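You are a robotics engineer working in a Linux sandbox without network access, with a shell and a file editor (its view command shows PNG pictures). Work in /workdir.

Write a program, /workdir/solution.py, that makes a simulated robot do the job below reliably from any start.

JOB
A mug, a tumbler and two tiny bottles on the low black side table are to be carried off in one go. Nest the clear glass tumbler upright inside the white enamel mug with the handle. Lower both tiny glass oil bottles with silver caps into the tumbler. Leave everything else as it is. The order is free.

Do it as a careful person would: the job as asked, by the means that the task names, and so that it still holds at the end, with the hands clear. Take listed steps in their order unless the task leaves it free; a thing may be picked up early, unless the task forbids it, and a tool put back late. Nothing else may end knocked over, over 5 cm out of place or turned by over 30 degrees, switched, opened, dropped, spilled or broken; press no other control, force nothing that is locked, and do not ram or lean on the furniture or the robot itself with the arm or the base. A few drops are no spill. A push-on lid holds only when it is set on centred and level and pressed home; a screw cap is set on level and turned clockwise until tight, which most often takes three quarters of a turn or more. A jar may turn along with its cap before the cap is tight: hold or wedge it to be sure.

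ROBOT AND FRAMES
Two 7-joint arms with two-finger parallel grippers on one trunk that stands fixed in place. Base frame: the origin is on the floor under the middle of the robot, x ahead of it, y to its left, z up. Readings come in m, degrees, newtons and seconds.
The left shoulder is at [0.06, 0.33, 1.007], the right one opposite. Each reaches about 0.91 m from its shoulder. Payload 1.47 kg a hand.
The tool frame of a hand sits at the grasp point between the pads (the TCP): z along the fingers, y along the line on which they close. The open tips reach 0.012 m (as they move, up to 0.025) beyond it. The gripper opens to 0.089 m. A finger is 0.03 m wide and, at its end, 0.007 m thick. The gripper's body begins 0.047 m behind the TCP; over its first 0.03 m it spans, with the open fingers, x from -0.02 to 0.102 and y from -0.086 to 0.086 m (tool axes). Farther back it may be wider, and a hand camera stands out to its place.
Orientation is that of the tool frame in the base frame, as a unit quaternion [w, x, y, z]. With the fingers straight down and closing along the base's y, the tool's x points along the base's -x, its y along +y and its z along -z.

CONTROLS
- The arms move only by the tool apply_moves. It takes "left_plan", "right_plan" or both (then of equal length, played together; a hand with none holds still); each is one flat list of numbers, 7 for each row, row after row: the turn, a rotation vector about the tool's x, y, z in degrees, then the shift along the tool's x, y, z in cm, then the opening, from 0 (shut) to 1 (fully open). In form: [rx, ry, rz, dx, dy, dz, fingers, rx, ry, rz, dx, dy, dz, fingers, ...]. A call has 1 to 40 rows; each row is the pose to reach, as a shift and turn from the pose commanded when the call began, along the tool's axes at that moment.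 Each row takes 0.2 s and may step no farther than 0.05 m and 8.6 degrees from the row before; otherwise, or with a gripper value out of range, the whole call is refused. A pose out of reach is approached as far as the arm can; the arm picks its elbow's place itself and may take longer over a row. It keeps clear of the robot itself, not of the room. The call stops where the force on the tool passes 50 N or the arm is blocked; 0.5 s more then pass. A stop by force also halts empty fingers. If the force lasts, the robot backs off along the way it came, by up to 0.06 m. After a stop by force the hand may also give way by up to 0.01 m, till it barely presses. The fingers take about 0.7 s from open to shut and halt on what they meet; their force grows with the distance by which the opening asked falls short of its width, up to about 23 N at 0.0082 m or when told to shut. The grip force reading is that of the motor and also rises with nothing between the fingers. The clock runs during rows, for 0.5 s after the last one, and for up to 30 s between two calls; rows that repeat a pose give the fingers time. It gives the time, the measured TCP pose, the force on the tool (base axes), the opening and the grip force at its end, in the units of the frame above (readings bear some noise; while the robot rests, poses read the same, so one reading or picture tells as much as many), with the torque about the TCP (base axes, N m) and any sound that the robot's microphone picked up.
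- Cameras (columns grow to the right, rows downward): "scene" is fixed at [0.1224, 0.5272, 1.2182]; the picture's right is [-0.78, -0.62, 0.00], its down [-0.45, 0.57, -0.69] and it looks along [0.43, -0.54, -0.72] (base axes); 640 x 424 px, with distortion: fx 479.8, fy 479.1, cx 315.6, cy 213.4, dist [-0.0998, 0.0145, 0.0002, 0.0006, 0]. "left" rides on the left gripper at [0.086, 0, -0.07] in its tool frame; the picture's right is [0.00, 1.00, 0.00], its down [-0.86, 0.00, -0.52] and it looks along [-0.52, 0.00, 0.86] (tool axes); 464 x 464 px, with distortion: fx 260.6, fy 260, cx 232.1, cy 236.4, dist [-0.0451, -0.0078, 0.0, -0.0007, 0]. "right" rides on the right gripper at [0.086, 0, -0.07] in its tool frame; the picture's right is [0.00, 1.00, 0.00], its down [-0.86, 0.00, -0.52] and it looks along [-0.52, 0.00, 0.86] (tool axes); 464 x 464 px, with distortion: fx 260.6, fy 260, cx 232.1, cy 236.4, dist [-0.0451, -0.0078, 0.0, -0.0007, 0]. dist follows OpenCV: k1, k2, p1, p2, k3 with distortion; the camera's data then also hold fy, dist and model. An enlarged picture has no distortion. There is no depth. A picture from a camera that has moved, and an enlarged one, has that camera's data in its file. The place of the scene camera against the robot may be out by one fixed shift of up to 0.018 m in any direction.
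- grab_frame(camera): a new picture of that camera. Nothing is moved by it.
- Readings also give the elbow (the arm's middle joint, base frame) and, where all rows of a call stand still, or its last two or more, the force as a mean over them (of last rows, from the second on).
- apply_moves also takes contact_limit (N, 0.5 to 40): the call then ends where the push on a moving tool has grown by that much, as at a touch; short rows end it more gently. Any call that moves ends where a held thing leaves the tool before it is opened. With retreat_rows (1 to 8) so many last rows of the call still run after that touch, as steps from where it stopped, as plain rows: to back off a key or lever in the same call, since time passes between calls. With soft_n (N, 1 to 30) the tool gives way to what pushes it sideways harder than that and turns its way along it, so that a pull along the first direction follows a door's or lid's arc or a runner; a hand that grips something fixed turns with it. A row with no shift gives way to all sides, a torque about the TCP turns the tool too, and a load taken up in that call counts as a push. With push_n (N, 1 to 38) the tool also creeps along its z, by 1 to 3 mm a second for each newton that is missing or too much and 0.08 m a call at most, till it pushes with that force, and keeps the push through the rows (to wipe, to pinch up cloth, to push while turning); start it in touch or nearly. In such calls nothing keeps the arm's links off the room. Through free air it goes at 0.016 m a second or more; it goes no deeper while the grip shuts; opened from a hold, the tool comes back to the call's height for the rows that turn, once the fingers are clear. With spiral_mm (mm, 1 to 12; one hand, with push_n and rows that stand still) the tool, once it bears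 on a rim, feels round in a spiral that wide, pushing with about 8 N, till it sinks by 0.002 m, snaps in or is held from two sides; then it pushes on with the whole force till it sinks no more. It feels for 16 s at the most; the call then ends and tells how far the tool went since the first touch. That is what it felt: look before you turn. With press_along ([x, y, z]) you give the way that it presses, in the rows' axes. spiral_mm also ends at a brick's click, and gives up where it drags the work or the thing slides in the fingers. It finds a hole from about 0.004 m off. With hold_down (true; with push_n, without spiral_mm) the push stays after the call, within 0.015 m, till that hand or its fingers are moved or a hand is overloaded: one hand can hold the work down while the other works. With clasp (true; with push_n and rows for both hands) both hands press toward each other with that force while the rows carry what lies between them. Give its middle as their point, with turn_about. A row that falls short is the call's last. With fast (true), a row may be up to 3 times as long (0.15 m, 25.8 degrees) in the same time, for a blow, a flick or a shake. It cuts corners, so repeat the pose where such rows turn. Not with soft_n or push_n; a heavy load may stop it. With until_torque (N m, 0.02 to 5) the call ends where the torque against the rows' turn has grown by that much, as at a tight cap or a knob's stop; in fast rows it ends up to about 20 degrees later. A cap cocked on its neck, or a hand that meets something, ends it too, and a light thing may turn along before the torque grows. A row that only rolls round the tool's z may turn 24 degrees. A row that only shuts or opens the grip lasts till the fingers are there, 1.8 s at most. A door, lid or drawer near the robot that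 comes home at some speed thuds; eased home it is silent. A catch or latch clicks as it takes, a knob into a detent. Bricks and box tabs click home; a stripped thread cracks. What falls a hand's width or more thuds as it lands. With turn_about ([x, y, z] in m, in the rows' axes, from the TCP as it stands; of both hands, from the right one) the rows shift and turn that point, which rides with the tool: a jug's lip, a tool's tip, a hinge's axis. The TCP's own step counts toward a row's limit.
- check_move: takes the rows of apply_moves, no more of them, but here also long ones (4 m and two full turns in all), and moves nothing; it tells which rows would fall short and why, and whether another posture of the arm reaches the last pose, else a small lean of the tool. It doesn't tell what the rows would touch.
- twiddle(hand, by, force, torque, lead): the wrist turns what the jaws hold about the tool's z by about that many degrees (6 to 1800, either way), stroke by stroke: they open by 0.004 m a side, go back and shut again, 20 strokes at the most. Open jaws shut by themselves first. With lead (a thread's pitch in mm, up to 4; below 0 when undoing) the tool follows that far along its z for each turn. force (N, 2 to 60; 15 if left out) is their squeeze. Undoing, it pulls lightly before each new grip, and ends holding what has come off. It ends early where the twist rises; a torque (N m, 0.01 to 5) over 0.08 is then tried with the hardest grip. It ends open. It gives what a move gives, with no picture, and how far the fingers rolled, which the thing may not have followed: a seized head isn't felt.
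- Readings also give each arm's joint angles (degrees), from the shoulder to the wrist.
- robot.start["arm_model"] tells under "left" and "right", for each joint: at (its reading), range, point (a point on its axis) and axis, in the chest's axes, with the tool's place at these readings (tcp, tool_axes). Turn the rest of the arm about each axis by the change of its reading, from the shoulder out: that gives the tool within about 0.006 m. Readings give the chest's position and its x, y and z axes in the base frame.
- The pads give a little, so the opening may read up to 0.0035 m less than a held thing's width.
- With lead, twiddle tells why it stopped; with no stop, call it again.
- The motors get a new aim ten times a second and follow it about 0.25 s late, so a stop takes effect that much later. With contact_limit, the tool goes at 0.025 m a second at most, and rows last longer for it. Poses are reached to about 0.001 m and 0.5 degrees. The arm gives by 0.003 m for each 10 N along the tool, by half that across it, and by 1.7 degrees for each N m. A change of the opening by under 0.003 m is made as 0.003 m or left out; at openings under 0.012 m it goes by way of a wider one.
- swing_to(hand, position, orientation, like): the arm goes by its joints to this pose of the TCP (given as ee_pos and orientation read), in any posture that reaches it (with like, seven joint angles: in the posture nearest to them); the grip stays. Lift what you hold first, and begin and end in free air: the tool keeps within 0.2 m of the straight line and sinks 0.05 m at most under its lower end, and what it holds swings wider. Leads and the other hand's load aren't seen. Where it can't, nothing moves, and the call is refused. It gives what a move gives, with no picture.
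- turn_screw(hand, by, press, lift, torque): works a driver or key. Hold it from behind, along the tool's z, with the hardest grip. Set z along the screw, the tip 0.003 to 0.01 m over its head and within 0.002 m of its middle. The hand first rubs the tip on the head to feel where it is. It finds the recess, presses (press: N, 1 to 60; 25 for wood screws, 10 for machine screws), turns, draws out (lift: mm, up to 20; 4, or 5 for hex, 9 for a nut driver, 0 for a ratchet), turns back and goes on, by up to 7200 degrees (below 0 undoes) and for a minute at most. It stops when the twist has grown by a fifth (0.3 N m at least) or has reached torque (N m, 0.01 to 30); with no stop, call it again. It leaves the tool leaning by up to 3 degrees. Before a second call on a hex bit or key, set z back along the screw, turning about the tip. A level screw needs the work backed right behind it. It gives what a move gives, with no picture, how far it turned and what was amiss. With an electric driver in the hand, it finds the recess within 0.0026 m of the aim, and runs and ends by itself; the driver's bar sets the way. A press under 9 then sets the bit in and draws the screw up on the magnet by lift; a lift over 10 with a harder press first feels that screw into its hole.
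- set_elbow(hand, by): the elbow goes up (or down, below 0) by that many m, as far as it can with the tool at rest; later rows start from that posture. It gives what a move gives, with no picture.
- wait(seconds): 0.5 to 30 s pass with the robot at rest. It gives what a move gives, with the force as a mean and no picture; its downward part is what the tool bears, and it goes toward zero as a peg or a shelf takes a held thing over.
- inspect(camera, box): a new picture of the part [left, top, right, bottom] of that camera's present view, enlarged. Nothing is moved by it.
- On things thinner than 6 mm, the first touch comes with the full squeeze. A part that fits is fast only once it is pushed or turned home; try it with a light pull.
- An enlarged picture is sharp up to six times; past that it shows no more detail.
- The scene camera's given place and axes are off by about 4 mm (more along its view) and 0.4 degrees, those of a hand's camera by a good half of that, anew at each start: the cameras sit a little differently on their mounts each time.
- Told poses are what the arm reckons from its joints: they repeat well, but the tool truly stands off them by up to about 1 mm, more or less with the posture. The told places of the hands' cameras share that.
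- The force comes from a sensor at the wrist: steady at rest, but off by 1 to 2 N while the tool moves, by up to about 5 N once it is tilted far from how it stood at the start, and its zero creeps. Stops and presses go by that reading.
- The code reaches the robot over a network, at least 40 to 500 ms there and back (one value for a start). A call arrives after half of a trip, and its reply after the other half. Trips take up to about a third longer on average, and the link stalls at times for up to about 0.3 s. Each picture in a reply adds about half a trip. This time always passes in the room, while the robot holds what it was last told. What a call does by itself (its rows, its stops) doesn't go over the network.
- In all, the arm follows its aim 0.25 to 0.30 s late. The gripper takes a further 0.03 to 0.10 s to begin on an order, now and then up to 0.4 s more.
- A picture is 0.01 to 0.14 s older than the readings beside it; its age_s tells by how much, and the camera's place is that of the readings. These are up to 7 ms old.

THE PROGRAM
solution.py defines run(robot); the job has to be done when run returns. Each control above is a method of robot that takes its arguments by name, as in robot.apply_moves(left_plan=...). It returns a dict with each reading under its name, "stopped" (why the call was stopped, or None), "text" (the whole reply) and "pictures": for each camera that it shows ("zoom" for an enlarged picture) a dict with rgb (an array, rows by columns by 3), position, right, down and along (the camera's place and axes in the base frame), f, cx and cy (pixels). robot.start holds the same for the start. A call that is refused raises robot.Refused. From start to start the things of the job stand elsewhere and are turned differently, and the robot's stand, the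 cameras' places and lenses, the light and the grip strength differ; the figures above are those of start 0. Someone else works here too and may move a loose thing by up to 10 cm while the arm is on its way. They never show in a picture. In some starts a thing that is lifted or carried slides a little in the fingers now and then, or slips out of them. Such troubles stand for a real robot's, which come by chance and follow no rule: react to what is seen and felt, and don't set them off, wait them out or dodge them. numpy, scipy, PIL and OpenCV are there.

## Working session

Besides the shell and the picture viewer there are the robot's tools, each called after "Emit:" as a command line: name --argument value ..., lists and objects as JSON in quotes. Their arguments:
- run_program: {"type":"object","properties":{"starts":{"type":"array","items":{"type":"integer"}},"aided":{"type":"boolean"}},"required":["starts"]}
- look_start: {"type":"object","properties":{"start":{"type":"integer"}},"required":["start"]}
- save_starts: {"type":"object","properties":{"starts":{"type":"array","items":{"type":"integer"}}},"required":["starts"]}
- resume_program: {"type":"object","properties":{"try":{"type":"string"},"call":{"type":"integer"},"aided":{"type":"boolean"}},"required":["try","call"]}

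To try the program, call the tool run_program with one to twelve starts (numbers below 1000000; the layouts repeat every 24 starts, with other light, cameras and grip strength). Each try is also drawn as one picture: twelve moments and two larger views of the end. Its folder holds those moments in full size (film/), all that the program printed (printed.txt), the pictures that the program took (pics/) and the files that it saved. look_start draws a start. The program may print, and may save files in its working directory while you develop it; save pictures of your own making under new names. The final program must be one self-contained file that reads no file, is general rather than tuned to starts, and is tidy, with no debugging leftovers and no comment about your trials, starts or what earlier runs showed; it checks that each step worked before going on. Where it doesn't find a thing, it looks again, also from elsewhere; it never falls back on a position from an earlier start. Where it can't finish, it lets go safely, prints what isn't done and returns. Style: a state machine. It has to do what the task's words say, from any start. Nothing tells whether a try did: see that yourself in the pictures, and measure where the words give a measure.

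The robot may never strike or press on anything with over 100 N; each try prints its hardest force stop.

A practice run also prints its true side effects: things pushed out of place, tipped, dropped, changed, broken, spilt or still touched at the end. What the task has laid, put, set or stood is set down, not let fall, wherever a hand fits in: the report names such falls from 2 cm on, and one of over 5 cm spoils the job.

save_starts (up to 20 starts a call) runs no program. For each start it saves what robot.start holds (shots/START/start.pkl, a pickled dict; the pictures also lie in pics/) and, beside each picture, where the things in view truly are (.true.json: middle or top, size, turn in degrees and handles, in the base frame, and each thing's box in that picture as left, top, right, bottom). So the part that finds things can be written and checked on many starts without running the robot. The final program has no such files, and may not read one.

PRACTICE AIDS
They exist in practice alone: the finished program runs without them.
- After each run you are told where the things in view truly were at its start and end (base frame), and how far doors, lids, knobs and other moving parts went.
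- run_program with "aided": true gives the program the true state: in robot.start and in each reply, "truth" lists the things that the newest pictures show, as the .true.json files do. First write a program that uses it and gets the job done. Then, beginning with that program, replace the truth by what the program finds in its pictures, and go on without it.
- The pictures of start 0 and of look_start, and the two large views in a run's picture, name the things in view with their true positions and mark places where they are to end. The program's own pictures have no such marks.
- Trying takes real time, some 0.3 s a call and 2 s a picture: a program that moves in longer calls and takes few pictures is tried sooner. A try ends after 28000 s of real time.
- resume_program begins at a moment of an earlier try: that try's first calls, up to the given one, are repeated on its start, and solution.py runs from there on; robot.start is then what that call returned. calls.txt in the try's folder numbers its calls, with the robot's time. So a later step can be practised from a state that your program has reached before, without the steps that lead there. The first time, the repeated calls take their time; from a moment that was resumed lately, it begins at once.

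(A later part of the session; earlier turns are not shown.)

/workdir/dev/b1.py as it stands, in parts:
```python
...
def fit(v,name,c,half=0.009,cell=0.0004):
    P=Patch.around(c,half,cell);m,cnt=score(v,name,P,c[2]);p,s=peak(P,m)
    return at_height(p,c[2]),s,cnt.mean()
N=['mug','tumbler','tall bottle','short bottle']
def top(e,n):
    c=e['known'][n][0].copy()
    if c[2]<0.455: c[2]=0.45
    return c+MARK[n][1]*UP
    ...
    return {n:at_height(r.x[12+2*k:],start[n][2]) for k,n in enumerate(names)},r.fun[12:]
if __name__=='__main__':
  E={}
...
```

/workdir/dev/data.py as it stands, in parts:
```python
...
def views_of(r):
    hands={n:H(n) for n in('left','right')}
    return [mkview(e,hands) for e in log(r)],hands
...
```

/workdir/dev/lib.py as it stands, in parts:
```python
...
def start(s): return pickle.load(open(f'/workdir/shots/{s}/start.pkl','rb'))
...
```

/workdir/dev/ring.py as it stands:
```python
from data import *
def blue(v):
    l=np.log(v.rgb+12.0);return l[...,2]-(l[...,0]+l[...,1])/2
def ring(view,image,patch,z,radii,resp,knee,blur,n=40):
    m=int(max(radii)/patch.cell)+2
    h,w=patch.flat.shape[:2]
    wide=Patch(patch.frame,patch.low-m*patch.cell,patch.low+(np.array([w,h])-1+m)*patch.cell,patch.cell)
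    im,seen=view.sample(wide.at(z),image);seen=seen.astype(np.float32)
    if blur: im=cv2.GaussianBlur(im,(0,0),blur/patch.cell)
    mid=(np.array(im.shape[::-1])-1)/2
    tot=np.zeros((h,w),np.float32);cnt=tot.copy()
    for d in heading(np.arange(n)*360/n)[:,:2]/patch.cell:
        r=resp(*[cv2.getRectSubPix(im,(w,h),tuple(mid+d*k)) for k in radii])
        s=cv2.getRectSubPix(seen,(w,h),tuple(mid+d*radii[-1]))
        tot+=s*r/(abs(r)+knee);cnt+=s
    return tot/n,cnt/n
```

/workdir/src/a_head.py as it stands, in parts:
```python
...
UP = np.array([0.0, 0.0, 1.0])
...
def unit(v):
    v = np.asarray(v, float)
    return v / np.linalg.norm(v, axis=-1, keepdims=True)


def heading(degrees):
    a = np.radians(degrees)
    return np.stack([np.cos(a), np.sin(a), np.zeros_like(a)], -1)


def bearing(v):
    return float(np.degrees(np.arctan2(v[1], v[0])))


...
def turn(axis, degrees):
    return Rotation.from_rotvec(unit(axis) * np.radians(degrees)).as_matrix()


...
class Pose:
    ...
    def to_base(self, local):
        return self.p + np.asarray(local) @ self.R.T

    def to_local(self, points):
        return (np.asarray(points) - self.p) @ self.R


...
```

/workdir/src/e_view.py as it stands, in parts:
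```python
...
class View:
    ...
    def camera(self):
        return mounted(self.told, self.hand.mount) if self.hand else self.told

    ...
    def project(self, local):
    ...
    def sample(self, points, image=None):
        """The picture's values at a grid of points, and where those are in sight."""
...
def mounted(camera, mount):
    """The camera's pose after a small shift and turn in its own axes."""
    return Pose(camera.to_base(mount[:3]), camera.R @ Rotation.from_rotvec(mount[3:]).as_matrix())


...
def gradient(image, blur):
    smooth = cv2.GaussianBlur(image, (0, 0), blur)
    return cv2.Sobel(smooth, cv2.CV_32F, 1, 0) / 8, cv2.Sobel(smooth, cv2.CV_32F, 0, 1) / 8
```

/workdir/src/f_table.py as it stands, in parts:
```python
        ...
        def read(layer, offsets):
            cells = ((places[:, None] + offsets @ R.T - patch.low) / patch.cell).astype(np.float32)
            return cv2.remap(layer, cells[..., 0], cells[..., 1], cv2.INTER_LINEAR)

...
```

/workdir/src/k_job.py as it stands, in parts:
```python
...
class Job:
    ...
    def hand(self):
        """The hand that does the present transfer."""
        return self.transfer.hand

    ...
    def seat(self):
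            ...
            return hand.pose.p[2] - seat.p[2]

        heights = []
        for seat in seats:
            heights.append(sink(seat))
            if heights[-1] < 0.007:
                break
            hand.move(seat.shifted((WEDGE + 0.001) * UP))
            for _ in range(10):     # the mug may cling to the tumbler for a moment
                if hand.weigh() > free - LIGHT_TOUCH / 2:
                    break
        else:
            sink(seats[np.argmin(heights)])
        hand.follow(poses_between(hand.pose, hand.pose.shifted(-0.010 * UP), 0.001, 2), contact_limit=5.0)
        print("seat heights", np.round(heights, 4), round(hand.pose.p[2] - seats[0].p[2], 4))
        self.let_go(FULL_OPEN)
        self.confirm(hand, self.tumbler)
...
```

View /workdir/dev/sheet.jpg

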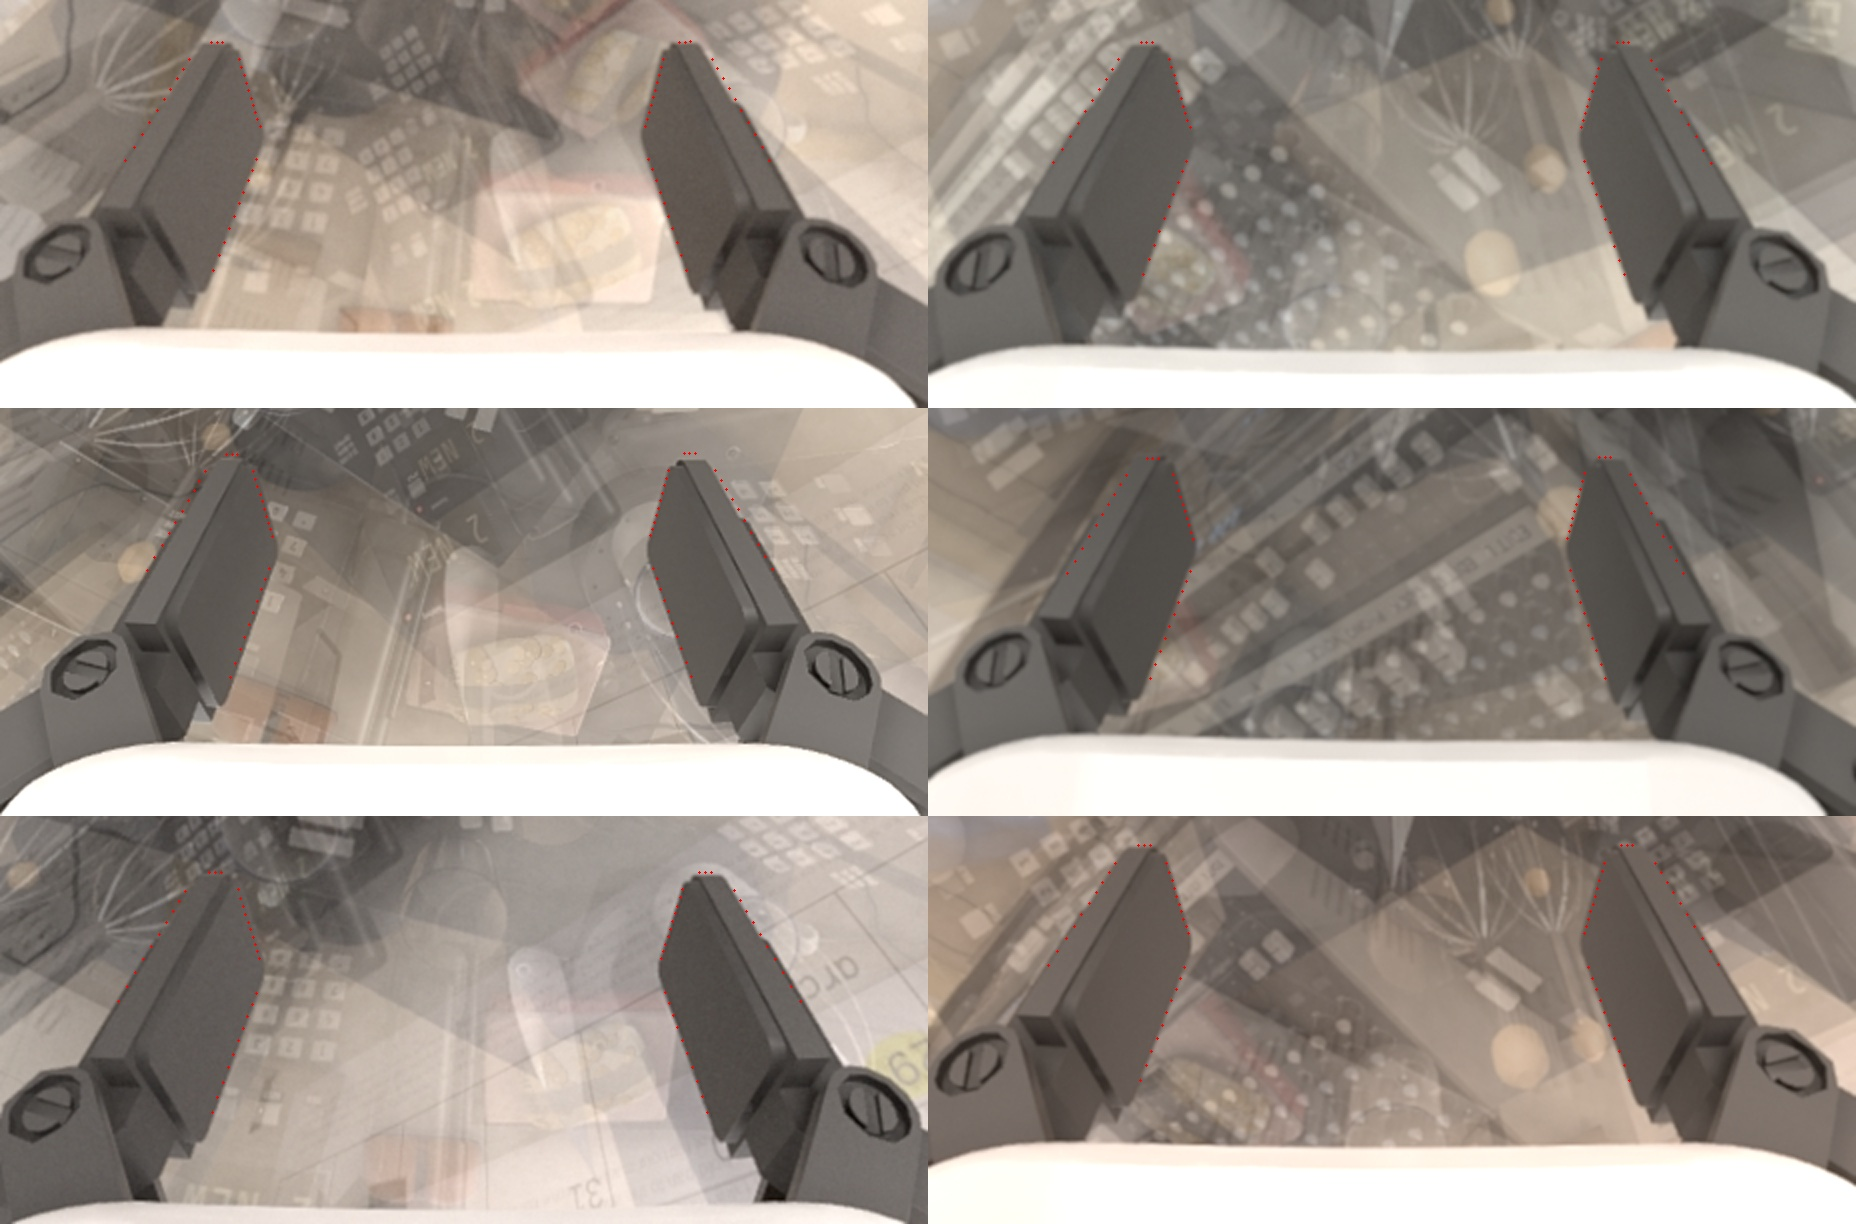

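```bash
cd /workdir/dev; ls ../runs/015_start2/pics | head -8; cat ../runs/015_start2/pics/$(ls ../runs/015_start2/pics | grep zoom.json | head -1); echo; grep -n -i "inspect\|grab" ../runs/015_start2/calls.txt | head -3; python3 - <<'EOF'
from lib import *
s=start(0);print(s['left_orientation'],s['left_ee_pos'],{k:v for k,v in s['pictures']['left'].items() if k!='rgb'})
EOF
cat > o1.py <<'EOF'
# oracle: fit mounts to the truth from zooms only
from b1 import *
import pickle,os
NOM=Pose(np.array([0.086,0,-0.07]),turn([0,1,0],-31.2)@turn([0,0,1],90))
def gather():
    D=[]
    for ri,r in enumerate(RUNS):
        V,hands=views_of(r)
        for v in V[10:]:
            e=v.e
            if e['kind']!='confirm': continue
            n=e['thing'];c=top(e,n);p,s,cnt=fit(v,n,c,0.016)
            l=v.told.to_local(p)
            D.append(dict(run=ri,hand=e['hand'],n=n,c=c,d=l[:2]/l[2],told=e['told'],tool=e['tool'],s=s,loaded=e['loaded'],yaw=e['known'][n][2]))
    return D
if __name__=='__main__':
  if not os.path.exists('/tmp/D.pkl'): pickle.dump(gather(),open('/tmp/D.pkl','wb'))
  D=pickle.load(open('/tmp/D.pkl','rb'))
  for mode in 'ab':
    def res(x,show=False):
        M=x[:144].reshape(12,2,6);dz=x[144:148];out=[(M/[.0023,.0023,.0035,.004,.004,.004]).ravel()];er=[]
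        for o in D:
            T=Pose(*o['tool']);cam=Pose(*o['told']) if mode=='a' else Pose(T.to_base(NOM.p),T.R@NOM.R)
            cam=mounted(cam,M[o['run'],int(o['hand']=='right')]);c=o['c']+dz[N.index(o['n'])]*UP
            d=cam.R@[*o['d'],1];p=cam.p+d*(c[2]-cam.p[2])/d[2];er.append((p-c)[:2])
        if show: return np.array(er)*1000
        return np.concatenate(out+[np.ravel(er)/0.0007])
    r=least_squares(res,np.zeros(148),x_scale=0.001,loss='soft_l1',f_scale=2,max_nfev=12);er=res(r.x,True)
    print(mode,'rms',np.sqrt((er**2).mean()).round(2),'dz',(1000*r.x[144:]).round(1),'mean mount',(1000*r.x[:144].reshape(24,6).mean(0)).round(1),(1000*r.x[:144].reshape(24,6).std(0)).round(1))
    G={}
    for o,e in zip(D,er): G.setdefault((o['n'],o['hand'],o['loaded'],bool(o['c'][2]>0.555)),[]).append([*e,*(np.r_[e,0]@turn(UP,bearing(o['tool'][1][:,0])))[:2]])
    for k,a in G.items(): a=np.array(a);print('  ',k,len(a),a.mean(0).round(2),a.std(0).round(2))
EOF
python3 o1.py
```

```text
000_left.json
000_left.png
000_right.json
000_right.png
000_scene.json
000_scene.png
002_left.json
002_left.png
{"position": [0.527, 0.1828, 0.6552], "right": [0.9403, -0.3405, 0.0023], "down": [-0.2929, -0.8052, 0.5156], "along": [-0.1737, -0.4854, -0.8569], "f": 498.5, "cx": 235.7, "cy": 175.6, "age_s": 0.042}
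2:2 2.1 s grab_frame
4:4 4.2 s grab_frame
8:8 14.8 s grab_frame
[0.0, 0.0, 1.0, 0.0] [0.356, 0.1633, 0.7956] {'position': array([0.2702, 0.1626, 0.8651]), 'right': array([ 1.6e-03,  1.0e+00, -1.0e-04]), 'down': array([ 0.8556, -0.0013,  0.5176]), 'along': array([ 0.5176, -0.001 , -0.8556]), 'f': 260.6, 'cx': 232.1, 'cy': 236.4, 'fy': 260.0, 'dist': array([-0.0451, -0.0078,  0.    , -0.0007,  0.    ]), 'model': 'radial', 'age_s': 0.097}
a rms 1.29 dz [ 2.9 -0.6 -0.5 -0.5] mean mount [ 0.4  0.3  0.   0.2  0.3 -1.6] [2.1 1.6 1.6 1.  0.8 4.5]
   ('tumbler', 'left', False, False) 15 [ 0.86 -0.1  -0.33  0.18] [1.82 0.66 1.14 1.74]
   ('mug', 'left', True, False) 12 [-1.09  0.12 -0.51  0.22] [0.44 0.68 0.59 1.1 ]
   ('tumbler', 'left', False, True) 36 [ 0.64  0.03  0.27 -0.36] [0.76 2.31 2.27 0.99]
   ('mug', 'left', False, False) 12 [-0.61  0.55  0.68  0.54] [0.94 1.43 1.35 1.02]
   ('tall bottle', 'right', False, False) 24 [0.01 0.13 0.07 0.08] [0.41 0.3  0.27 0.44]
   ('tall bottle', 'left', False, False) 12 [-0.68  0.42  0.04  0.21] [0.82 0.75 0.81 1.08]
   ('tumbler', 'left', True, True) 24 [ 0.3  -0.38  0.64 -0.14] [0.67 2.17 2.07 0.82]
   ('short bottle', 'right', False, False) 22 [-0.09 -0.17 -0.08 -0.11] [0.39 0.63 0.29 0.7 ]
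   ('short bottle', 'left', False, False) 14 [-0.61  0.41 -0.12  0.48] [1.16 0.79 1.13 0.99]
b rms 1.29 dz [ 3.  -0.3 -0.1  0.1] mean mount [ 0.4  0.5 -0.1  0.1  0.4 -1.3] [2.  1.4 1.3 0.9 0.8 4.2]
   ('tumbler', 'left', False, False) 15 [ 1.14 -0.24 -0.39  0.06] [1.82 0.55 1.21 1.83]
   ('mug', 'left', True, False) 12 [-0.97  0.29 -0.5   0.33] [0.62 0.79 0.63 1.13]
   ('tumbler', 'left', False, True) 36 [ 0.64  0.05  0.26 -0.28] [0.74 2.34 2.29 1.03]
   ('mug', 'left', False, False) 12 [-0.82  0.59  0.6   0.6 ] [1.12 1.24 1.24 1.24]
   ('tall bottle', 'right', False, False) 24 [0.   0.09 0.04 0.07] [0.41 0.43 0.37 0.48]
   ('tall bottle', 'left', False, False) 12 [-0.26  0.56  0.01  0.48] [0.79 0.86 0.85 0.89]
   ('tumbler', 'left', True, True) 24 [ 0.3  -0.25  0.62 -0.01] [0.74 2.2  2.06 0.95]
   ('short bottle', 'right', False, False) 22 [-0.02 -0.12 -0.02 -0.06] [0.47 0.54 0.38 0.61]
   ('short bottle', 'left', False, False) 14 [-0.2   0.    0.04  0.05] [0.81 0.92 0.76 0.97]
```

```bash
cd /workdir/dev; cat >> o1.py <<'EOF'
  for k in np.argsort(-np.hypot(*er.T))[:14]:
    o=D[k];print(RUNS[o['run']][-7:],o['n'],o['loaded'],o['c'].round(4),er[k].round(1),round(float(o['s']),2),o['yaw'])
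  for ri in (0,4,6):
    for o,e in zip(D,er):
      if o['run']==ri and o['hand']=='left': print(ri,o['n'],o['loaded'],o['c'].round(4),e.round(1),round(float(o['s']),2),round(bearing(o['tool'][1][:,0])))
EOF
sed -i "s/for mode in 'ab'/for mode in 'b'/" o1.py; python3 o1.py | tail -52
```

```text
   ('tumbler', 'left', False, True) 36 [ 0.64  0.05  0.26 -0.28] [0.74 2.34 2.29 1.03]
   ('mug', 'left', False, False) 12 [-0.82  0.59  0.6   0.6 ] [1.12 1.24 1.24 1.24]
   ('tall bottle', 'right', False, False) 24 [0.   0.09 0.04 0.07] [0.41 0.43 0.37 0.48]
   ('tall bottle', 'left', False, False) 12 [-0.26  0.56  0.01  0.48] [0.79 0.86 0.85 0.89]
   ('tumbler', 'left', True, True) 24 [ 0.3  -0.25  0.62 -0.01] [0.74 2.2  2.06 0.95]
   ('short bottle', 'right', False, False) 22 [-0.02 -0.12 -0.02 -0.06] [0.47 0.54 0.38 0.61]
   ('short bottle', 'left', False, False) 14 [-0.2   0.    0.04  0.05] [0.81 0.92 0.76 0.97]
start14 tumbler False [0.539 0.212 0.563] [ 1.2 13.1] 0.27 164.0
_start6 tumbler True [0.396 0.494 0.564] [  1.3 -10. ] 0.24 160.0
_start0 tumbler False [0.534 0.118 0.542] [ 6.8 -0.4] 0.19 34.0
_start9 tumbler False [0.619 0.015 0.542] [3.1 0.7] 0.35 139.0
_start2 mug False [0.4677 0.2821 0.529 ] [-1.1  3. ] 0.25 137.0
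start23 tumbler True [0.467 0.283 0.564] [-2.1  2.1] 0.35 60.0
_start3 mug False [0.5381 0.2095 0.529 ] [-0.1  2.7] 0.46 134.0
start19 tumbler False [0.36  0.389 0.563] [2.5 0.7] 0.4 -98.0
start23 mug False [0.4677 0.2821 0.529 ] [-2.6 -0.1] 0.3 137.0
_start4 mug True [0.4673 0.2827 0.529 ] [-2.3 -0.2] 0.38 135.0
_start4 mug False [0.4683 0.2817 0.529 ] [-2.2 -0.2] 0.14 135.0
_start9 tumbler False [0.619 0.015 0.542] [2.1 0.8] 0.59 139.0
start11 tumbler False [0.362 0.389 0.563] [ 2.1 -0.4] 0.45 57.0
_start3 tall bottle False [0.528 0.005 0.5  ] [-1.9  1.1] 0.37 -135.0
0 tumbler False [0.535 0.117 0.542] [ 1.9 -0.6] 0.54 80
0 tumbler False [0.534 0.118 0.542] [ 6.8 -0.4] 0.19 -130
0 mug True [0.4673 0.2817 0.529 ] [-1.1  1.2] 0.37 -115
0 tumbler False [0.467 0.28  0.562] [-0.1  1.9] 0.58 -101
0 mug False [0.4673 0.2797 0.529 ] [-1.  -0.7] 0.11 -101
0 tall bottle False [0.459 0.075 0.5  ] [0.3 1.3] 0.4 15
0 tumbler True [0.467 0.28  0.562] [-0.   1.6] 0.47 45
0 tumbler False [0.467 0.28  0.562] [-0.4 -0.5] 0.4 45
0 short bottle False [0.458 0.074 0.478] [0.4 1.5] 0.37 30
0 tumbler True [0.467 0.28  0.562] [-0.1  0.8] 0.31 45
0 tumbler False [0.467 0.28  0.562] [ 0.3 -0.5] 0.41 45
4 tumbler False [0.266 0.17  0.542] [-0.5 -0.3] 0.29 60
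4 mug True [0.3613 0.3887 0.529 ] [-0.2 -0.7] 0.36 0
4 tumbler False [0.361 0.388 0.564] [-0.2  0.1] 0.61 0
4 mug False [0.3617 0.3871 0.529 ] [1.3 0.4] 0.53 0
4 tall bottle False [ 0.476 -0.013  0.5  ] [ 0.  -0.2] 0.5 -120
4 tumbler True [0.361 0.388 0.564] [-0.3  0.2] 0.5 -90
4 tumbler False [0.361 0.388 0.564] [1.9 0.2] 0.38 -90
4 short bottle False [ 0.476 -0.011  0.478] [-1.  -0.8] 0.55 60
4 tumbler True [0.361 0.388 0.564] [ 0.1 -1.6] 0.58 -45
4 tumbler False [0.361 0.388 0.564] [-0.2 -0.9] 0.39 -45
6 tumbler False [0.566 0.018 0.542] [0.5 0.1] 0.4 80
6 mug True [0.5383 0.2117 0.529 ] [-1.   0.6] 0.43 80
6 tumbler False [0.539 0.212 0.563] [ 1.2 13.1] 0.27 80
6 mug False [0.5391 0.2115 0.529 ] [-0.8  0.8] 0.6 80
6 tall bottle False [0.529 0.005 0.5  ] [-0.8 -1.1] 0.36 15
6 tumbler True [0.539 0.212 0.563] [-0.3 -0.1] 0.44 45
6 tumbler False [0.539 0.212 0.563] [0.1 0.4] 0.61 45
6 short bottle False [0.529 0.005 0.478] [0.1 0.1] 0.35 0
6 tumbler True [0.539 0.212 0.563] [-0.9 -1.2] 0.42 45
6 tumbler False [0.539 0.213 0.563] [-0.2 -0.8] 0.61 45
```

```bash
cd /workdir/dev; cat > f2.py <<'EOF'
from b1 import *
from o1 import NOM
def outline(G,half=0.0444):
    xw,xf,yo,yi,tip,sl,tp,bx,bz=G
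    pts=[];dirs=[];lab=[]
    for s in(-1,1):
        A=[0.015,s*(half+yo+sl),tip-0.034];B=[0.015,s*(half+yo),tip];B1=[xw,s*(half+0.007),tip];B2=[xw,s*(half+0.001),tip];C=[0.015,s*(half+yi),tp];D=[-0.015,s*(half+yi),tp];D2=[-xf,s*(half+yi),tp];E=[-xf,s*(half+yi),tip-0.036]
        for j,(a,b,n) in enumerate(((A,B,12),(B1,B2,3),(C,D,12),(D2,E,12))):
            a,b=np.array(a),np.array(b)
            for k in np.linspace(0,1,n+4)[2:-2]: pts.append(a+(b-a)*k);dirs.append(s*unit(b-a));lab.append(j+4*(s>0))
    return np.array(pts),np.array(dirs),np.array(lab)
G0=np.array([0.015,0.015,0.007,0,0.012,0,0.012,0,0])
sets=[]
for r in RUNS:
    V,hands=views_of(r)
    for h in('left','right'):
        S=[v for v in V[:10] if v.hand.name==h]
        sets.append((S[0],np.mean([w.rgb.mean(2) for w in S],0).astype(np.float32)))
def normals(v,cam,pts,dirs):
    px=v.project(cam.to_local(pts));t=unit(v.project(cam.to_local(pts+1e-4*dirs))-px);return px,np.stack([-t[:,1],t[:,0]],1)
def snap(v,m,cam,pts,dirs,w=2.5):
    px,nrm=normals(v,cam,pts,dirs);gx,gy=gradient(m,0.8);o=np.arange(-w,w+.01,0.1)
    p=(px[:,None]+o[:,None]*nrm[:,None]).astype(np.float32)
    g=cv2.remap(gx,p[...,0],p[...,1],2)*nrm[:,:1]+cv2.remap(gy,p[...,0],p[...,1],2)*nrm[:,1:]
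    k=g.argmax(1);return px+o[k][:,None]*nrm,nrm,g.max(1)*((k>0)&(k<len(o)-1))
if __name__=='__main__':
  M=[]
  pts,dirs,lab=outline(G0)
  for v,m in sets:
    px,nrm=normals(v,NOM,pts,dirs);gx,gy=gradient(m,1.2)
    st=np.array(list(itertools.product(np.arange(-8,8.1,.5),np.arange(-8,8.1,.5),np.arange(-12,12.1,1))))/1000
    p=v.project(NOM.to_local(pts)-st[:,None]).astype(np.float32);g=cv2.remap(gx,p[...,0],p[...,1],1)*nrm[:,0]+cv2.remap(gy,p[...,0],p[...,1],1)*nrm[:,1]
    M.append(np.r_[st[(g/(abs(g)+5)).mean(-1).argmax()],0,0,0])
  M=np.array(M);G=G0.copy();free=[0,1,2,5,6]
  for it in range(3):
    pts,dirs,lab=outline(G)
    ob=[snap(v,m,mounted(NOM,M[i]),pts,dirs,3.5-it*0.5) for i,(v,m) in enumerate(sets)]
    def res(x,show=False):
        g=G.copy();g[free]=x[144:];P=outline(g)[0];Mm=x[:144].reshape(24,6)
        e=np.array([((sets[i][0].project(mounted(NOM,Mm[i]).to_local(P))-q)*n).sum(1) for i,(q,n,w) in enumerate(ob)])
        W=np.array([np.clip(w/10,0,1) for q,n,w in ob])
        if show: return e,W
        return np.r_[(Mm/[.0023,.0023,.0035,.004,.004,.004]).ravel(),(e*W/0.5).ravel()]
    r=least_squares(res,np.r_[M.ravel(),G[free]],x_scale=0.001,loss='soft_l1',max_nfev=8);M=r.x[:144].reshape(24,6);G[free]=r.x[144:]
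    e,W=res(r.x,True);print((1000*G).round(2),'rms',np.sqrt((e**2*W).sum()/W.sum()).round(2),(1000*M.mean(0)).round(1),(1000*M.std(0)).round(1))
  for j in range(8): print(j,((e*W).sum(0)/W.sum(0))[lab==j].round(1),np.sqrt((e**2*W)[:,lab==j].sum()/W[:,lab==j].sum()).round(2))
  pickle.dump((M,G),open('/tmp/M.pkl','wb'));print((1000*M).round(1))
EOF
python3 f2.py
```

```text
[14.64 15.18  6.66  0.   12.    1.77 12.63  0.    0.  ] rms 0.57 [ 0.4  0.2  2.   0.  -0.  -0.1] [1.9 1.5 2.7 0.1 0.4 0.9]
[15.31 12.93  8.33  0.   12.    1.8  10.86  0.    0.  ] rms 0.46 [ 0.4 -0.8 -0.7  0.   0.1 -0.4] [1.7 1.4 2.7 2.  2.1 2.3]
[15.44 12.74  8.45  0.   12.    1.84 10.77  0.    0.  ] rms 0.43 [ 0.4 -0.9 -0.9  0.4 -0.1 -0.4] [1.7 1.4 2.7 1.8 2.2 2.3]
0 [ 0.6  0.2 -0.1 -0.5 -0.6 -0.9  0.5  0.4  0.4  0.2 -0.1 -0.4] 0.68
1 [ 0.1  0.3 -0.1] 0.49
2 [-0.  -0.  -0.1 -0.1 -0.  -0.2 -0.  -0.   0.  -0.  -0.   0.2] 0.45
3 [-0.1 -0.  -0.  -0.   0.1  0.  -0.  -0.1  0.  -0.   0.  -0. ] 0.29
4 [ 0.4  0.  -0.1 -0.4 -0.6 -0.9  0.7  0.8  0.5  0.3  0.  -0.2] 0.66
5 [-0.   0.3 -0.1] 0.43
6 [-0.3 -0.1 -0.  -0.  -0.  -0.1  0.   0.   0.   0.1  0.   0.2] 0.23
7 [ 0.   0.   0.1  0.  -0.  -0.1 -0.  -0.  -0.   0.  -0.  -0. ] 0.12
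[[ 2.7 -1.2 -2.5  1.6  1.1  0.1]
 [ 1.5 -1.3  0.3  0.3 -1.5 -0.6]
 [-1.6 -0.6 -2.7 -0.5  0.2  1.3]
 [-2.1  0.5  3.5 -1.1 -2.1 -0.3]
 [-1.5 -0.9  0.1  0.7 -1.  -1.9]
 [ 3.5 -1.9  2.4  1.4  1.4 -4.5]
 [ 0.2 -3.1 -4.9  4.5  0.5 -1.3]
 [ 2.4 -2.8 -4.6  2.  -0.4 -7.2]
 [ 1.4 -1.9 -0.4  2.3  2.9  4.5]
 [-1.7 -0.9 -0.1  0.6 -1.3  2.1]
 [ 3.3 -1.3 -4.2  2.6  6.5  2. ]
 [ 2.1 -0.2 -1.4  1.2 -2.9 -0.6]
 [ 0.5 -3.6  3.1  0.3  0.7  1.2]
 [ 1.3  1.4  1.6 -4.1  1.4  0.9]
 [ 0.6 -0.4  1.  -0.2 -0.6  0.9]
 [-1.7 -1.7  5.1 -0.8 -1.4  0.3]
 [ 0.9  0.3  0.2 -0.4 -0.   1.1]
 [ 2.2  0.3 -2.  -2.8  3.2 -0.1]
 [-0.8 -0.6 -5.6  2.2 -2.5 -1.8]
 [ 1.  -0.6 -3.   0.7  0.5  1.3]
 [-2.1  1.2 -2.  -1.1 -1.9 -1.2]
 [-1.5 -3.6 -1.   1.9 -4.  -1.2]
 [-0.8 -0.6 -1.6 -0.3 -1.3 -2. ]
 [ 0.1  1.2 -2.4 -1.4  1.  -2.4]]
```

```bash
cd /workdir/dev; python3 - <<'EOF'
s=open('f2.py').read()
a=s.index('def outline');b=s.index('sets=[]')
s=s[:a]+'''def outline(G,half=0.0444):
    xw,xf,y1,y2,tip,tp=G
    pts=[];dirs=[];lab=[]
    for s in(-1,1):
        segs=[([xw,y2,tip-0.035],[xw,y2,tip-0.022],7),([xw,y1,tip-0.016],[xw,y1,tip-0.002],7),([xw,0.0062,tip],[xw,0.0025,tip],4),([0.010,0,tp],[-0.010,0,tp],11),([-xf,0,tp-0.004],[-xf,0,tp-0.032],11)]
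        for j,(a,b,n) in enumerate(segs):
            a,b=(np.array([p[0],s*(half+p[1]),p[2]]) for p in(a,b))
            for k in np.linspace(0,1,n): pts.append(a+(b-a)*k);dirs.append(s*unit(b-a));lab.append(j+5*(s>0))
    return np.array(pts),np.array(dirs),np.array(lab)
G0=np.array([0.015,0.0127,0.0075,0.0095,0.012,0.0108])
'''+s[b:]
s=s.replace('free=[0,1,2,5,6]','free=[1,2,3,4,5]').replace('range(8)','range(10)').replace(';print((1000*M).round(1))','')
open('f2.py','w').write(s)
EOF
python3 f2.py
cat > c1.py <<'EOF'
from b1 import *
from o1 import NOM
M,G=pickle.load(open('/tmp/M.pkl','rb'))
def calibrated(ri):
    V,hands=views_of(RUNS[ri])
    hands['left'].mount,hands['right'].mount=M[2*ri],M[2*ri+1]
    for v in V: v.told=Pose(v.tool.to_base(NOM.p),v.tool.R@NOM.R)
    return V,hands
if __name__=='__main__':
  E={}
  for ri,r in enumerate(RUNS):
    V,hands=calibrated(ri);o=[]
    for v in V[4:]:
        e=v.e
        for n in ([e['thing']] if e['kind']=='confirm' else N if e['kind']=='survey' else []):
            c=top(e,n);p,s,cnt=fit(v,n,c,0.012 if e['kind']=='confirm' else 0.006)
            if cnt<0.6: continue
            d=1000*(p-c)
            if e['kind']=='confirm': o.append(f"{n[:2]}{e['hand'][0]} {np.hypot(*d[:2]):.1f}")
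            E.setdefault((e['kind'],n,e['hand'],e.get('loaded',0),bool(c[2]>0.555)),[]).append([*(d@turn(UP,bearing(v.tool.R[:,0])))[:2],*d[:2],s,cnt])
    print(r[-7:],' '.join(o))
  for k,a in sorted(E.items()):
    a=np.array(a);print(k,len(a),'median',np.median(a,0).round(2),'sd',a.std(0)[:5].round(2),'max',np.abs(a[:,:2]).max(0).round(1),'min score',a[:,4].min().round(2))
EOF
python3 c1.py
```

```text
[15.   13.32  8.39  9.44 12.15 11.07] rms 0.42 [ 0.4 -0.6 -0.3  0.  -0.  -0.1] [1.9 1.5 2.6 0.1 0.2 0.3]
[15.   12.77  8.81  9.85 12.17 10.49] rms 0.36 [ 0.4 -0.7 -1.1  0.4  0.2 -0.4] [1.6 1.3 2.8 3.9 3.2 2.2]
[15.   12.57  8.96 10.   12.29 10.37] rms 0.31 [ 0.4 -0.9 -1.3  0.4  0.3 -0.4] [1.6 1.3 2.7 3.8 3.1 2.2]
0 [-0.   0.   0.1  0.1  0.  -0.1 -0. ] 0.28
1 [-0.3 -0.  -0.1  0.  -0.   0.   0.1] 0.5
2 [ 0.   0.1  0.  -0. ] 0.43
3 [ 0.  -0.  -0.  -0.  -0.  -0.1  0.1 -0.   0.1 -0.   0.1] 0.38
4 [ 0.  -0.1 -0.   0.1  0.1 -0.  -0.   0.1 -0.  -0.  -0. ] 0.27
5 [-0.1 -0.1 -0.  -0.   0.   0.1  0.1] 0.27
6 [ 0.   0.  -0.1  0.1  0.1  0.1  0.1] 0.49
7 [-0.   0.   0.1  0. ] 0.33
8 [-0.1 -0.1 -0.  -0.  -0.   0.   0.   0.   0.1  0.1  0.1] 0.17
9 [ 0.1  0.1  0.   0.  -0.  -0.  -0.  -0.  -0.  -0.  -0. ] 0.15
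_start0 tul 2.0 tul 2.7 mul 2.4 tul 0.7 mul 2.3 tar 0.5 tar 0.8 tal 3.0 tul 4.0 tul 3.5 shr 0.9 shr 0.6 shl 3.2 tul 4.2 tul 3.9
start21 tul 2.1 mul 0.5 tul 2.5 mul 2.3 tar 1.0 tar 1.3 tal 2.0 tul 2.5 tul 3.3 shr 1.3 shr 0.9 shl 1.7 tul 3.4 tul 2.9
_start3 tul 1.9 tul 1.4 mul 2.1 tul 1.8 mul 3.1 tar 1.6 tar 1.6 tal 1.8 tul 2.4 tul 2.1 shr 1.5 shr 1.6 shl 2.7 tul 3.0 tul 1.7
_start9 tul 4.9 tul 2.9 mul 1.9 tul 4.7 mul 4.1 tar 2.2 tar 0.7 tal 2.9 tul 4.0 tul 3.2 shr 1.3 shr 1.1 shl 4.4 tul 3.1 tul 2.6
start10 tul 2.3 mul 1.0 tul 2.3 mul 1.3 tar 0.6 tar 1.0 tal 2.0 tul 2.4 tul 2.5 shr 1.9 shr 0.9 shl 1.2 tul 3.1 tul 4.5
start11 tul 1.9 mul 0.2 tul 2.6 mul 1.6 tar 2.0 tar 0.8 tal 2.5 tul 2.8 tul 4.2 shr 1.0 shr 0.8 shl 1.1 tul 4.0 tul 4.2
start14 tul 2.7 mul 1.2 tul 2.3 mul 2.7 tar 1.7 tar 0.6 tal 1.4 tul 3.1 tul 3.5 shr 0.7 shr 0.5 shl 2.1 tul 2.8 tul 3.4
start19 tul 2.2 mul 0.4 tul 3.5 mul 2.0 tar 1.2 tar 1.4 tal 2.0 tul 2.4 tul 4.4 shr 0.9 shr 1.2 shl 1.2 tul 2.1 tul 3.8
_start2 tul 1.9 mul 1.1 tul 1.7 mul 3.3 tar 1.1 tar 0.7 tal 1.9 tul 2.7 tul 2.5 shr 1.8 shr 0.7 shl 1.1 tul 3.3 tul 1.2
start23 tul 2.5 mul 1.1 tul 2.5 mul 3.8 tar 2.0 tar 2.4 tal 3.1 tul 2.9 tul 2.9 shr 2.5 shr 1.5 shl 2.7 tul 4.1 tul 3.2
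_start4 tul 1.6 mul 1.1 tul 3.5 mul 2.3 tar 1.4 tar 1.4 tal 0.9 tul 2.7 tul 2.6 shr 1.9 shr 2.0 shl 3.0 tul 2.5 tul 3.0
_start6 tul 2.1 mul 1.0 tul 1.6 mul 1.5 tar 1.5 tar 1.3 tal 1.3 tul 1.7 tul 2.8 shl 1.8 shl 1.0 shl 1.9 tul 2.1 tul 2.0
('confirm', 'mug', 'left', False, False) 12 median [ 2.1   0.57 -0.23  1.79  0.43  1.  ] sd [0.71 1.15 1.3  2.11 0.07] max [3.6 2.1] min score 0.3
('confirm', 'mug', 'left', True, False) 12 median [ 0.42  0.36 -0.31  0.46  0.39  1.  ] sd [0.6  1.08 0.86 0.77 0.04] max [1.5 2.4] min score 0.34
('confirm', 'short bottle', 'left', False, False) 14 median [1.7  0.18 1.02 0.84 0.43 1.  ] sd [0.98 0.79 1.03 1.49 0.07] max [4.1 1.4] min score 0.33
('confirm', 'short bottle', 'right', False, False) 22 median [0.84 0.34 0.58 0.66 0.52 1.  ] sd [0.59 0.67 0.71 0.8  0.05] max [2.1 1.3] min score 0.41
('confirm', 'tall bottle', 'left', False, False) 12 median [1.82 0.99 0.94 0.98 0.41 1.  ] sd [0.73 0.81 1.22 1.58 0.05] max [2.6 1.8] min score 0.36
('confirm', 'tall bottle', 'right', False, False) 24 median [1.12 0.48 0.52 1.   0.55 1.  ] sd [0.52 0.55 0.53 0.56 0.08] max [2.3 1.3] min score 0.4
('confirm', 'tumbler', 'left', False, False) 15 median [ 1.84 -0.46  1.06  1.27  0.56  1.  ] sd [1.2  1.05 1.15 1.82 0.19] max [4.8 2.4] min score 0.21
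('confirm', 'tumbler', 'left', False, True) 36 median [ 1.83 -0.72  2.06 -0.18  0.46  0.99] sd [1.21 1.59 1.05 2.02 0.07] max [4.7 2.9] min score 0.37
('confirm', 'tumbler', 'left', True, True) 24 median [ 2.83 -0.07  1.85  1.86  0.49  0.78] sd [0.73 0.59 0.69 2.31 0.08] max [4.1 1.7] min score 0.33
('survey', 'mug', 'left', 0, False) 30 median [ 0.62  0.73 -0.41  1.06  0.44  1.  ] sd [1.73 0.95 1.14 1.36 0.07] max [4.7 3.2] min score 0.31
('survey', 'mug', 'right', 0, False) 2 median [ 3.59  0.42 -1.29  3.37  0.24  0.68] sd [0.6  0.   0.14 0.58 0.01] max [4.2 0.4] min score 0.23
('survey', 'short bottle', 'left', 0, False) 24 median [ 1.97 -0.54 -1.23 -0.2   0.46  1.  ] sd [2.56 1.71 2.21 2.11 0.14] max [6.5 4.6] min score 0.0
('survey', 'short bottle', 'right', 0, False) 45 median [ 1.28  0.15 -0.54  0.82  0.5   1.  ] sd [1.91 1.49 2.   1.83 0.12] max [6.9 3.2] min score 0.0
('survey', 'tall bottle', 'left', 0, False) 32 median [ 1.36 -0.43 -0.88 -0.01  0.51  1.  ] sd [2.02 1.5  1.79 1.82 0.12] max [6.1 3.8] min score 0.0
('survey', 'tall bottle', 'right', 0, False) 45 median [ 0.94 -0.12  0.04  0.2   0.56  1.  ] sd [1.3  1.24 1.31 1.45 0.05] max [4.  2.7] min score 0.43
('survey', 'tumbler', 'left', 0, False) 38 median [ 1.12  0.48  0.76 -0.4   0.44  1.  ] sd [1.82 1.29 1.83 1.53 0.18] max [6.4 3.8] min score 0.16
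('survey', 'tumbler', 'right', 0, False) 35 median [ 1.09 -0.37  1.16  0.19  0.4   1.  ] sd [1.88 1.55 1.61 1.87 0.2 ] max [6.6 3.6] min score 0.03
```

```bash
cd /workdir/dev; python3 - <<'EOF'
s=open('f2.py').read()
s=s.replace('    xw,xf,y1,y2,tip,tp=G\n','    xw,xf,y1,y2,tip,tp=G;xw=xf\n').replace('G0=np.array([0.015,0.0127,0.0075,0.0095,0.012,0.0108])','G0=np.array([0.015,0.0139,0.009,0.010,0.0128,0.011])').replace('for it in range(3)','for it in range(4)').replace('max_nfev=8','max_nfev=15').replace('3.5-it*0.5','3.0-it*0.3')
open('f2.py','w').write(s)
EOF
python3 f2.py | head -4; python3 c1.py
```

```text
[15.   13.36  9.58 10.63 13.65 10.79] rms 0.36 [ 0.4 -0.4 -0.5  0.4  0.2 -0.4] [1.6 1.3 2.7 3.8 2.8 2.2]
[15.   13.22  9.78 10.84 13.89 10.72] rms 0.37 [ 0.4 -0.5 -0.7  0.3  0.2 -0.4] [1.7 1.3 2.8 4.2 2.6 2.3]
[15.   13.27  9.7  10.76 13.81 10.73] rms 0.31 [ 0.4 -0.5 -0.6  0.2  0.3 -0.4] [1.7 1.3 2.7 4.  2.7 2.3]
[15.   13.29  9.67 10.73 13.79 10.74] rms 0.29 [ 0.4 -0.5 -0.6  0.2  0.3 -0.4] [1.7 1.3 2.7 3.8 2.7 2.2]
_start0 tul 1.8 tul 2.9 mul 2.4 tul 1.0 mul 1.9 tar 0.3 tar 0.7 tal 2.5 tul 3.4 tul 2.7 shr 0.8 shr 0.3 shl 2.7 tul 3.7 tul 3.3
start21 tul 1.6 mul 0.3 tul 2.0 mul 1.7 tar 0.7 tar 1.0 tal 1.5 tul 1.7 tul 2.8 shr 1.0 shr 0.6 shl 1.4 tul 2.6 tul 2.6
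_start3 tul 1.5 tul 1.0 mul 1.7 tul 1.3 mul 2.6 tar 1.2 tar 1.1 tal 1.8 tul 1.8 tul 2.2 shr 0.9 shr 1.1 shl 2.3 tul 2.5 tul 1.3
_start9 tul 4.1 tul 2.4 mul 1.4 tul 4.0 mul 3.6 tar 1.9 tar 0.4 tal 2.6 tul 3.8 tul 2.3 shr 1.2 shr 1.3 shl 3.7 tul 2.4 tul 2.3
start10 tul 2.1 mul 0.6 tul 1.9 mul 0.7 tar 0.4 tar 0.8 tal 1.4 tul 1.9 tul 3.5 shr 1.5 shr 0.6 shl 0.7 tul 2.6 tul 3.9
start11 tul 1.6 mul 0.5 tul 2.4 mul 1.1 tar 1.6 tar 0.3 tal 1.9 tul 2.3 tul 3.5 shr 0.7 shr 0.6 shl 0.7 tul 3.5 tul 3.5
start14 tul 2.5 mul 0.7 tul 1.9 mul 2.3 tar 1.3 tar 0.4 tal 1.1 tul 2.6 tul 3.2 shr 0.6 shr 0.0 shl 1.6 tul 2.3 tul 3.2
start19 tul 1.7 mul 0.3 tul 3.0 mul 1.4 tar 1.0 tar 1.2 tal 1.5 tul 1.7 tul 3.9 shr 0.6 shr 0.9 shl 0.9 tul 1.5 tul 3.2
_start2 tul 1.4 mul 1.4 tul 1.2 mul 2.7 tar 0.9 tar 0.3 tal 1.6 tul 2.2 tul 2.5 shr 1.3 shr 0.7 shl 1.1 tul 2.8 tul 1.1
start23 tul 2.2 mul 1.0 tul 1.8 mul 3.5 tar 1.6 tar 2.0 tal 2.8 tul 2.1 tul 3.1 shr 2.2 shr 1.0 shl 2.2 tul 3.5 tul 3.2
_start4 tul 1.2 mul 0.8 tul 2.0 mul 2.1 tar 1.0 tar 0.8 tal 0.4 tul 2.1 tul 2.0 shr 1.5 shr 1.7 shl 2.5 tul 2.0 tul 2.6
_start6 tul 1.5 mul 1.5 tul 1.2 mul 0.9 tar 1.1 tar 0.8 tal 1.2 tul 1.1 tul 2.5 shl 1.3 shl 0.6 shl 1.4 tul 1.7 tul 2.1
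('confirm', 'mug', 'left', False, False) 12 median [ 1.51  0.59 -0.34  1.29  0.37  1.  ] sd [0.71 1.19 1.14 1.62 0.07] max [2.8 2.2] min score 0.25
('confirm', 'mug', 'left', True, False) 12 median [-0.18  0.44 -0.55  0.28  0.38  1.  ] sd [0.58 1.06 0.61 0.72 0.04] max [1.4 2.3] min score 0.33
('confirm', 'short bottle', 'left', False, False) 14 median [1.25 0.22 0.66 0.51 0.43 1.  ] sd [0.94 0.8  0.9  1.3  0.07] max [3.5 1.4] min score 0.34
('confirm', 'short bottle', 'right', False, False) 22 median [0.46 0.32 0.22 0.52 0.53 1.  ] sd [0.6  0.67 0.66 0.73 0.05] max [1.7 1.3] min score 0.43
('confirm', 'tall bottle', 'left', False, False) 12 median [1.28 0.99 0.8  0.79 0.41 1.  ] sd [0.74 0.76 1.04 1.3  0.05] max [2.4 1.7] min score 0.36
('confirm', 'tall bottle', 'right', False, False) 24 median [0.7  0.46 0.3  0.69 0.56 1.  ] sd [0.54 0.55 0.52 0.57 0.08] max [1.9 1.3] min score 0.42
('confirm', 'tumbler', 'left', False, False) 15 median [ 1.32 -0.45  0.77  0.89  0.56  1.  ] sd [1.16 1.06 0.98 1.56 0.18] max [4.1 2.4] min score 0.22
('confirm', 'tumbler', 'left', False, True) 36 median [ 1.21 -0.86  1.91 -0.67  0.46  0.98] sd [1.26 1.65 0.95 1.71 0.07] max [4. 3.] min score 0.39
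('confirm', 'tumbler', 'left', True, True) 24 median [ 2.25 -0.05  1.46  1.44  0.48  0.78] sd [0.75 0.65 0.61 1.91 0.08] max [3.5 1.7] min score 0.3
('survey', 'mug', 'left', 0, False) 30 median [-0.    0.49 -0.54  0.69  0.44  1.  ] sd [1.63 0.88 1.01 1.19 0.07] max [4.  2.9] min score 0.31
('survey', 'mug', 'right', 0, False) 2 median [ 2.63  0.24 -0.88  2.49  0.24  0.67] sd [0.6  0.01 0.14 0.58 0.  ] max [3.2 0.2] min score 0.24
('survey', 'short bottle', 'left', 0, False) 23 median [ 1.25 -0.9  -1.2   0.27  0.46  1.  ] sd [2.13 1.82 1.84 2.01 0.14] max [6.3 4.7] min score 0.0
('survey', 'short bottle', 'right', 0, False) 45 median [ 0.69 -0.13 -0.7   0.52  0.5   1.  ] sd [1.99 1.49 1.83 1.65 0.12] max [6.6 3.2] min score 0.0
('survey', 'tall bottle', 'left', 0, False) 32 median [ 0.79 -0.43 -1.52  0.54  0.52  1.  ] sd [2.23 1.56 1.62 1.6  0.12] max [6.1 4. ] min score 0.0
('survey', 'tall bottle', 'right', 0, False) 45 median [ 0.5  -0.04 -0.35  0.35  0.56  1.  ] sd [1.34 1.23 1.25 1.29 0.05] max [3.9 2.9] min score 0.43
('survey', 'tumbler', 'left', 0, False) 38 median [ 0.53  0.61  0.65 -0.04  0.45  1.  ] sd [1.78 1.32 1.65 1.41 0.18] max [5.7 3.8] min score 0.17
('survey', 'tumbler', 'right', 0, False) 35 median [ 0.51 -0.41  1.49 -0.03  0.42  1.  ] sd [1.98 1.66 1.52 1.7  0.21] max [6. 4.] min score 0.0
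```

```bash
cd /workdir/dev; cat > p1.py <<'EOF'
from c1 import *
ims=[]
for ri in (4,5,7,10):
    V,hands=calibrated(ri)
    for v in [v for v in V if v.e['kind']=='confirm' and v.e['thing'] in('tumbler','mug')][:6]:
        e=v.e;n=e['thing'];c=top(e,n);p,s,cnt=fit(v,n,c,0.012)
        a0=bearing(v.camera.p-p);R=MARK[n][0]
        pts=p+heading(a0+np.arange(0,360,0.6))[None]*(R+np.linspace(0.006,-0.006,61))[:,None,None]
        im,seen=v.sample(pts,v.rgb);im=gam(np.clip(im*1.2,0,255)[...,::-1],0.7).copy();im[30,::10]=(0,0,255);im[0]=0
        d=v.camera.p-p
        cv2.putText(im,f"{n} {np.degrees(np.arctan2(np.hypot(*d[:2]),d[2])):.0f}deg",(5,12),0,0.45,(0,255,255),1);ims.append(im)
cv2.imwrite('sheet.jpg',cv2.resize(np.hstack([np.vstack(ims[:12]),np.vstack(ims[12:24])]),None,fx=1.5,fy=1.5),[1,95])
EOF
python3 p1.py
```

```text
(no output)
```

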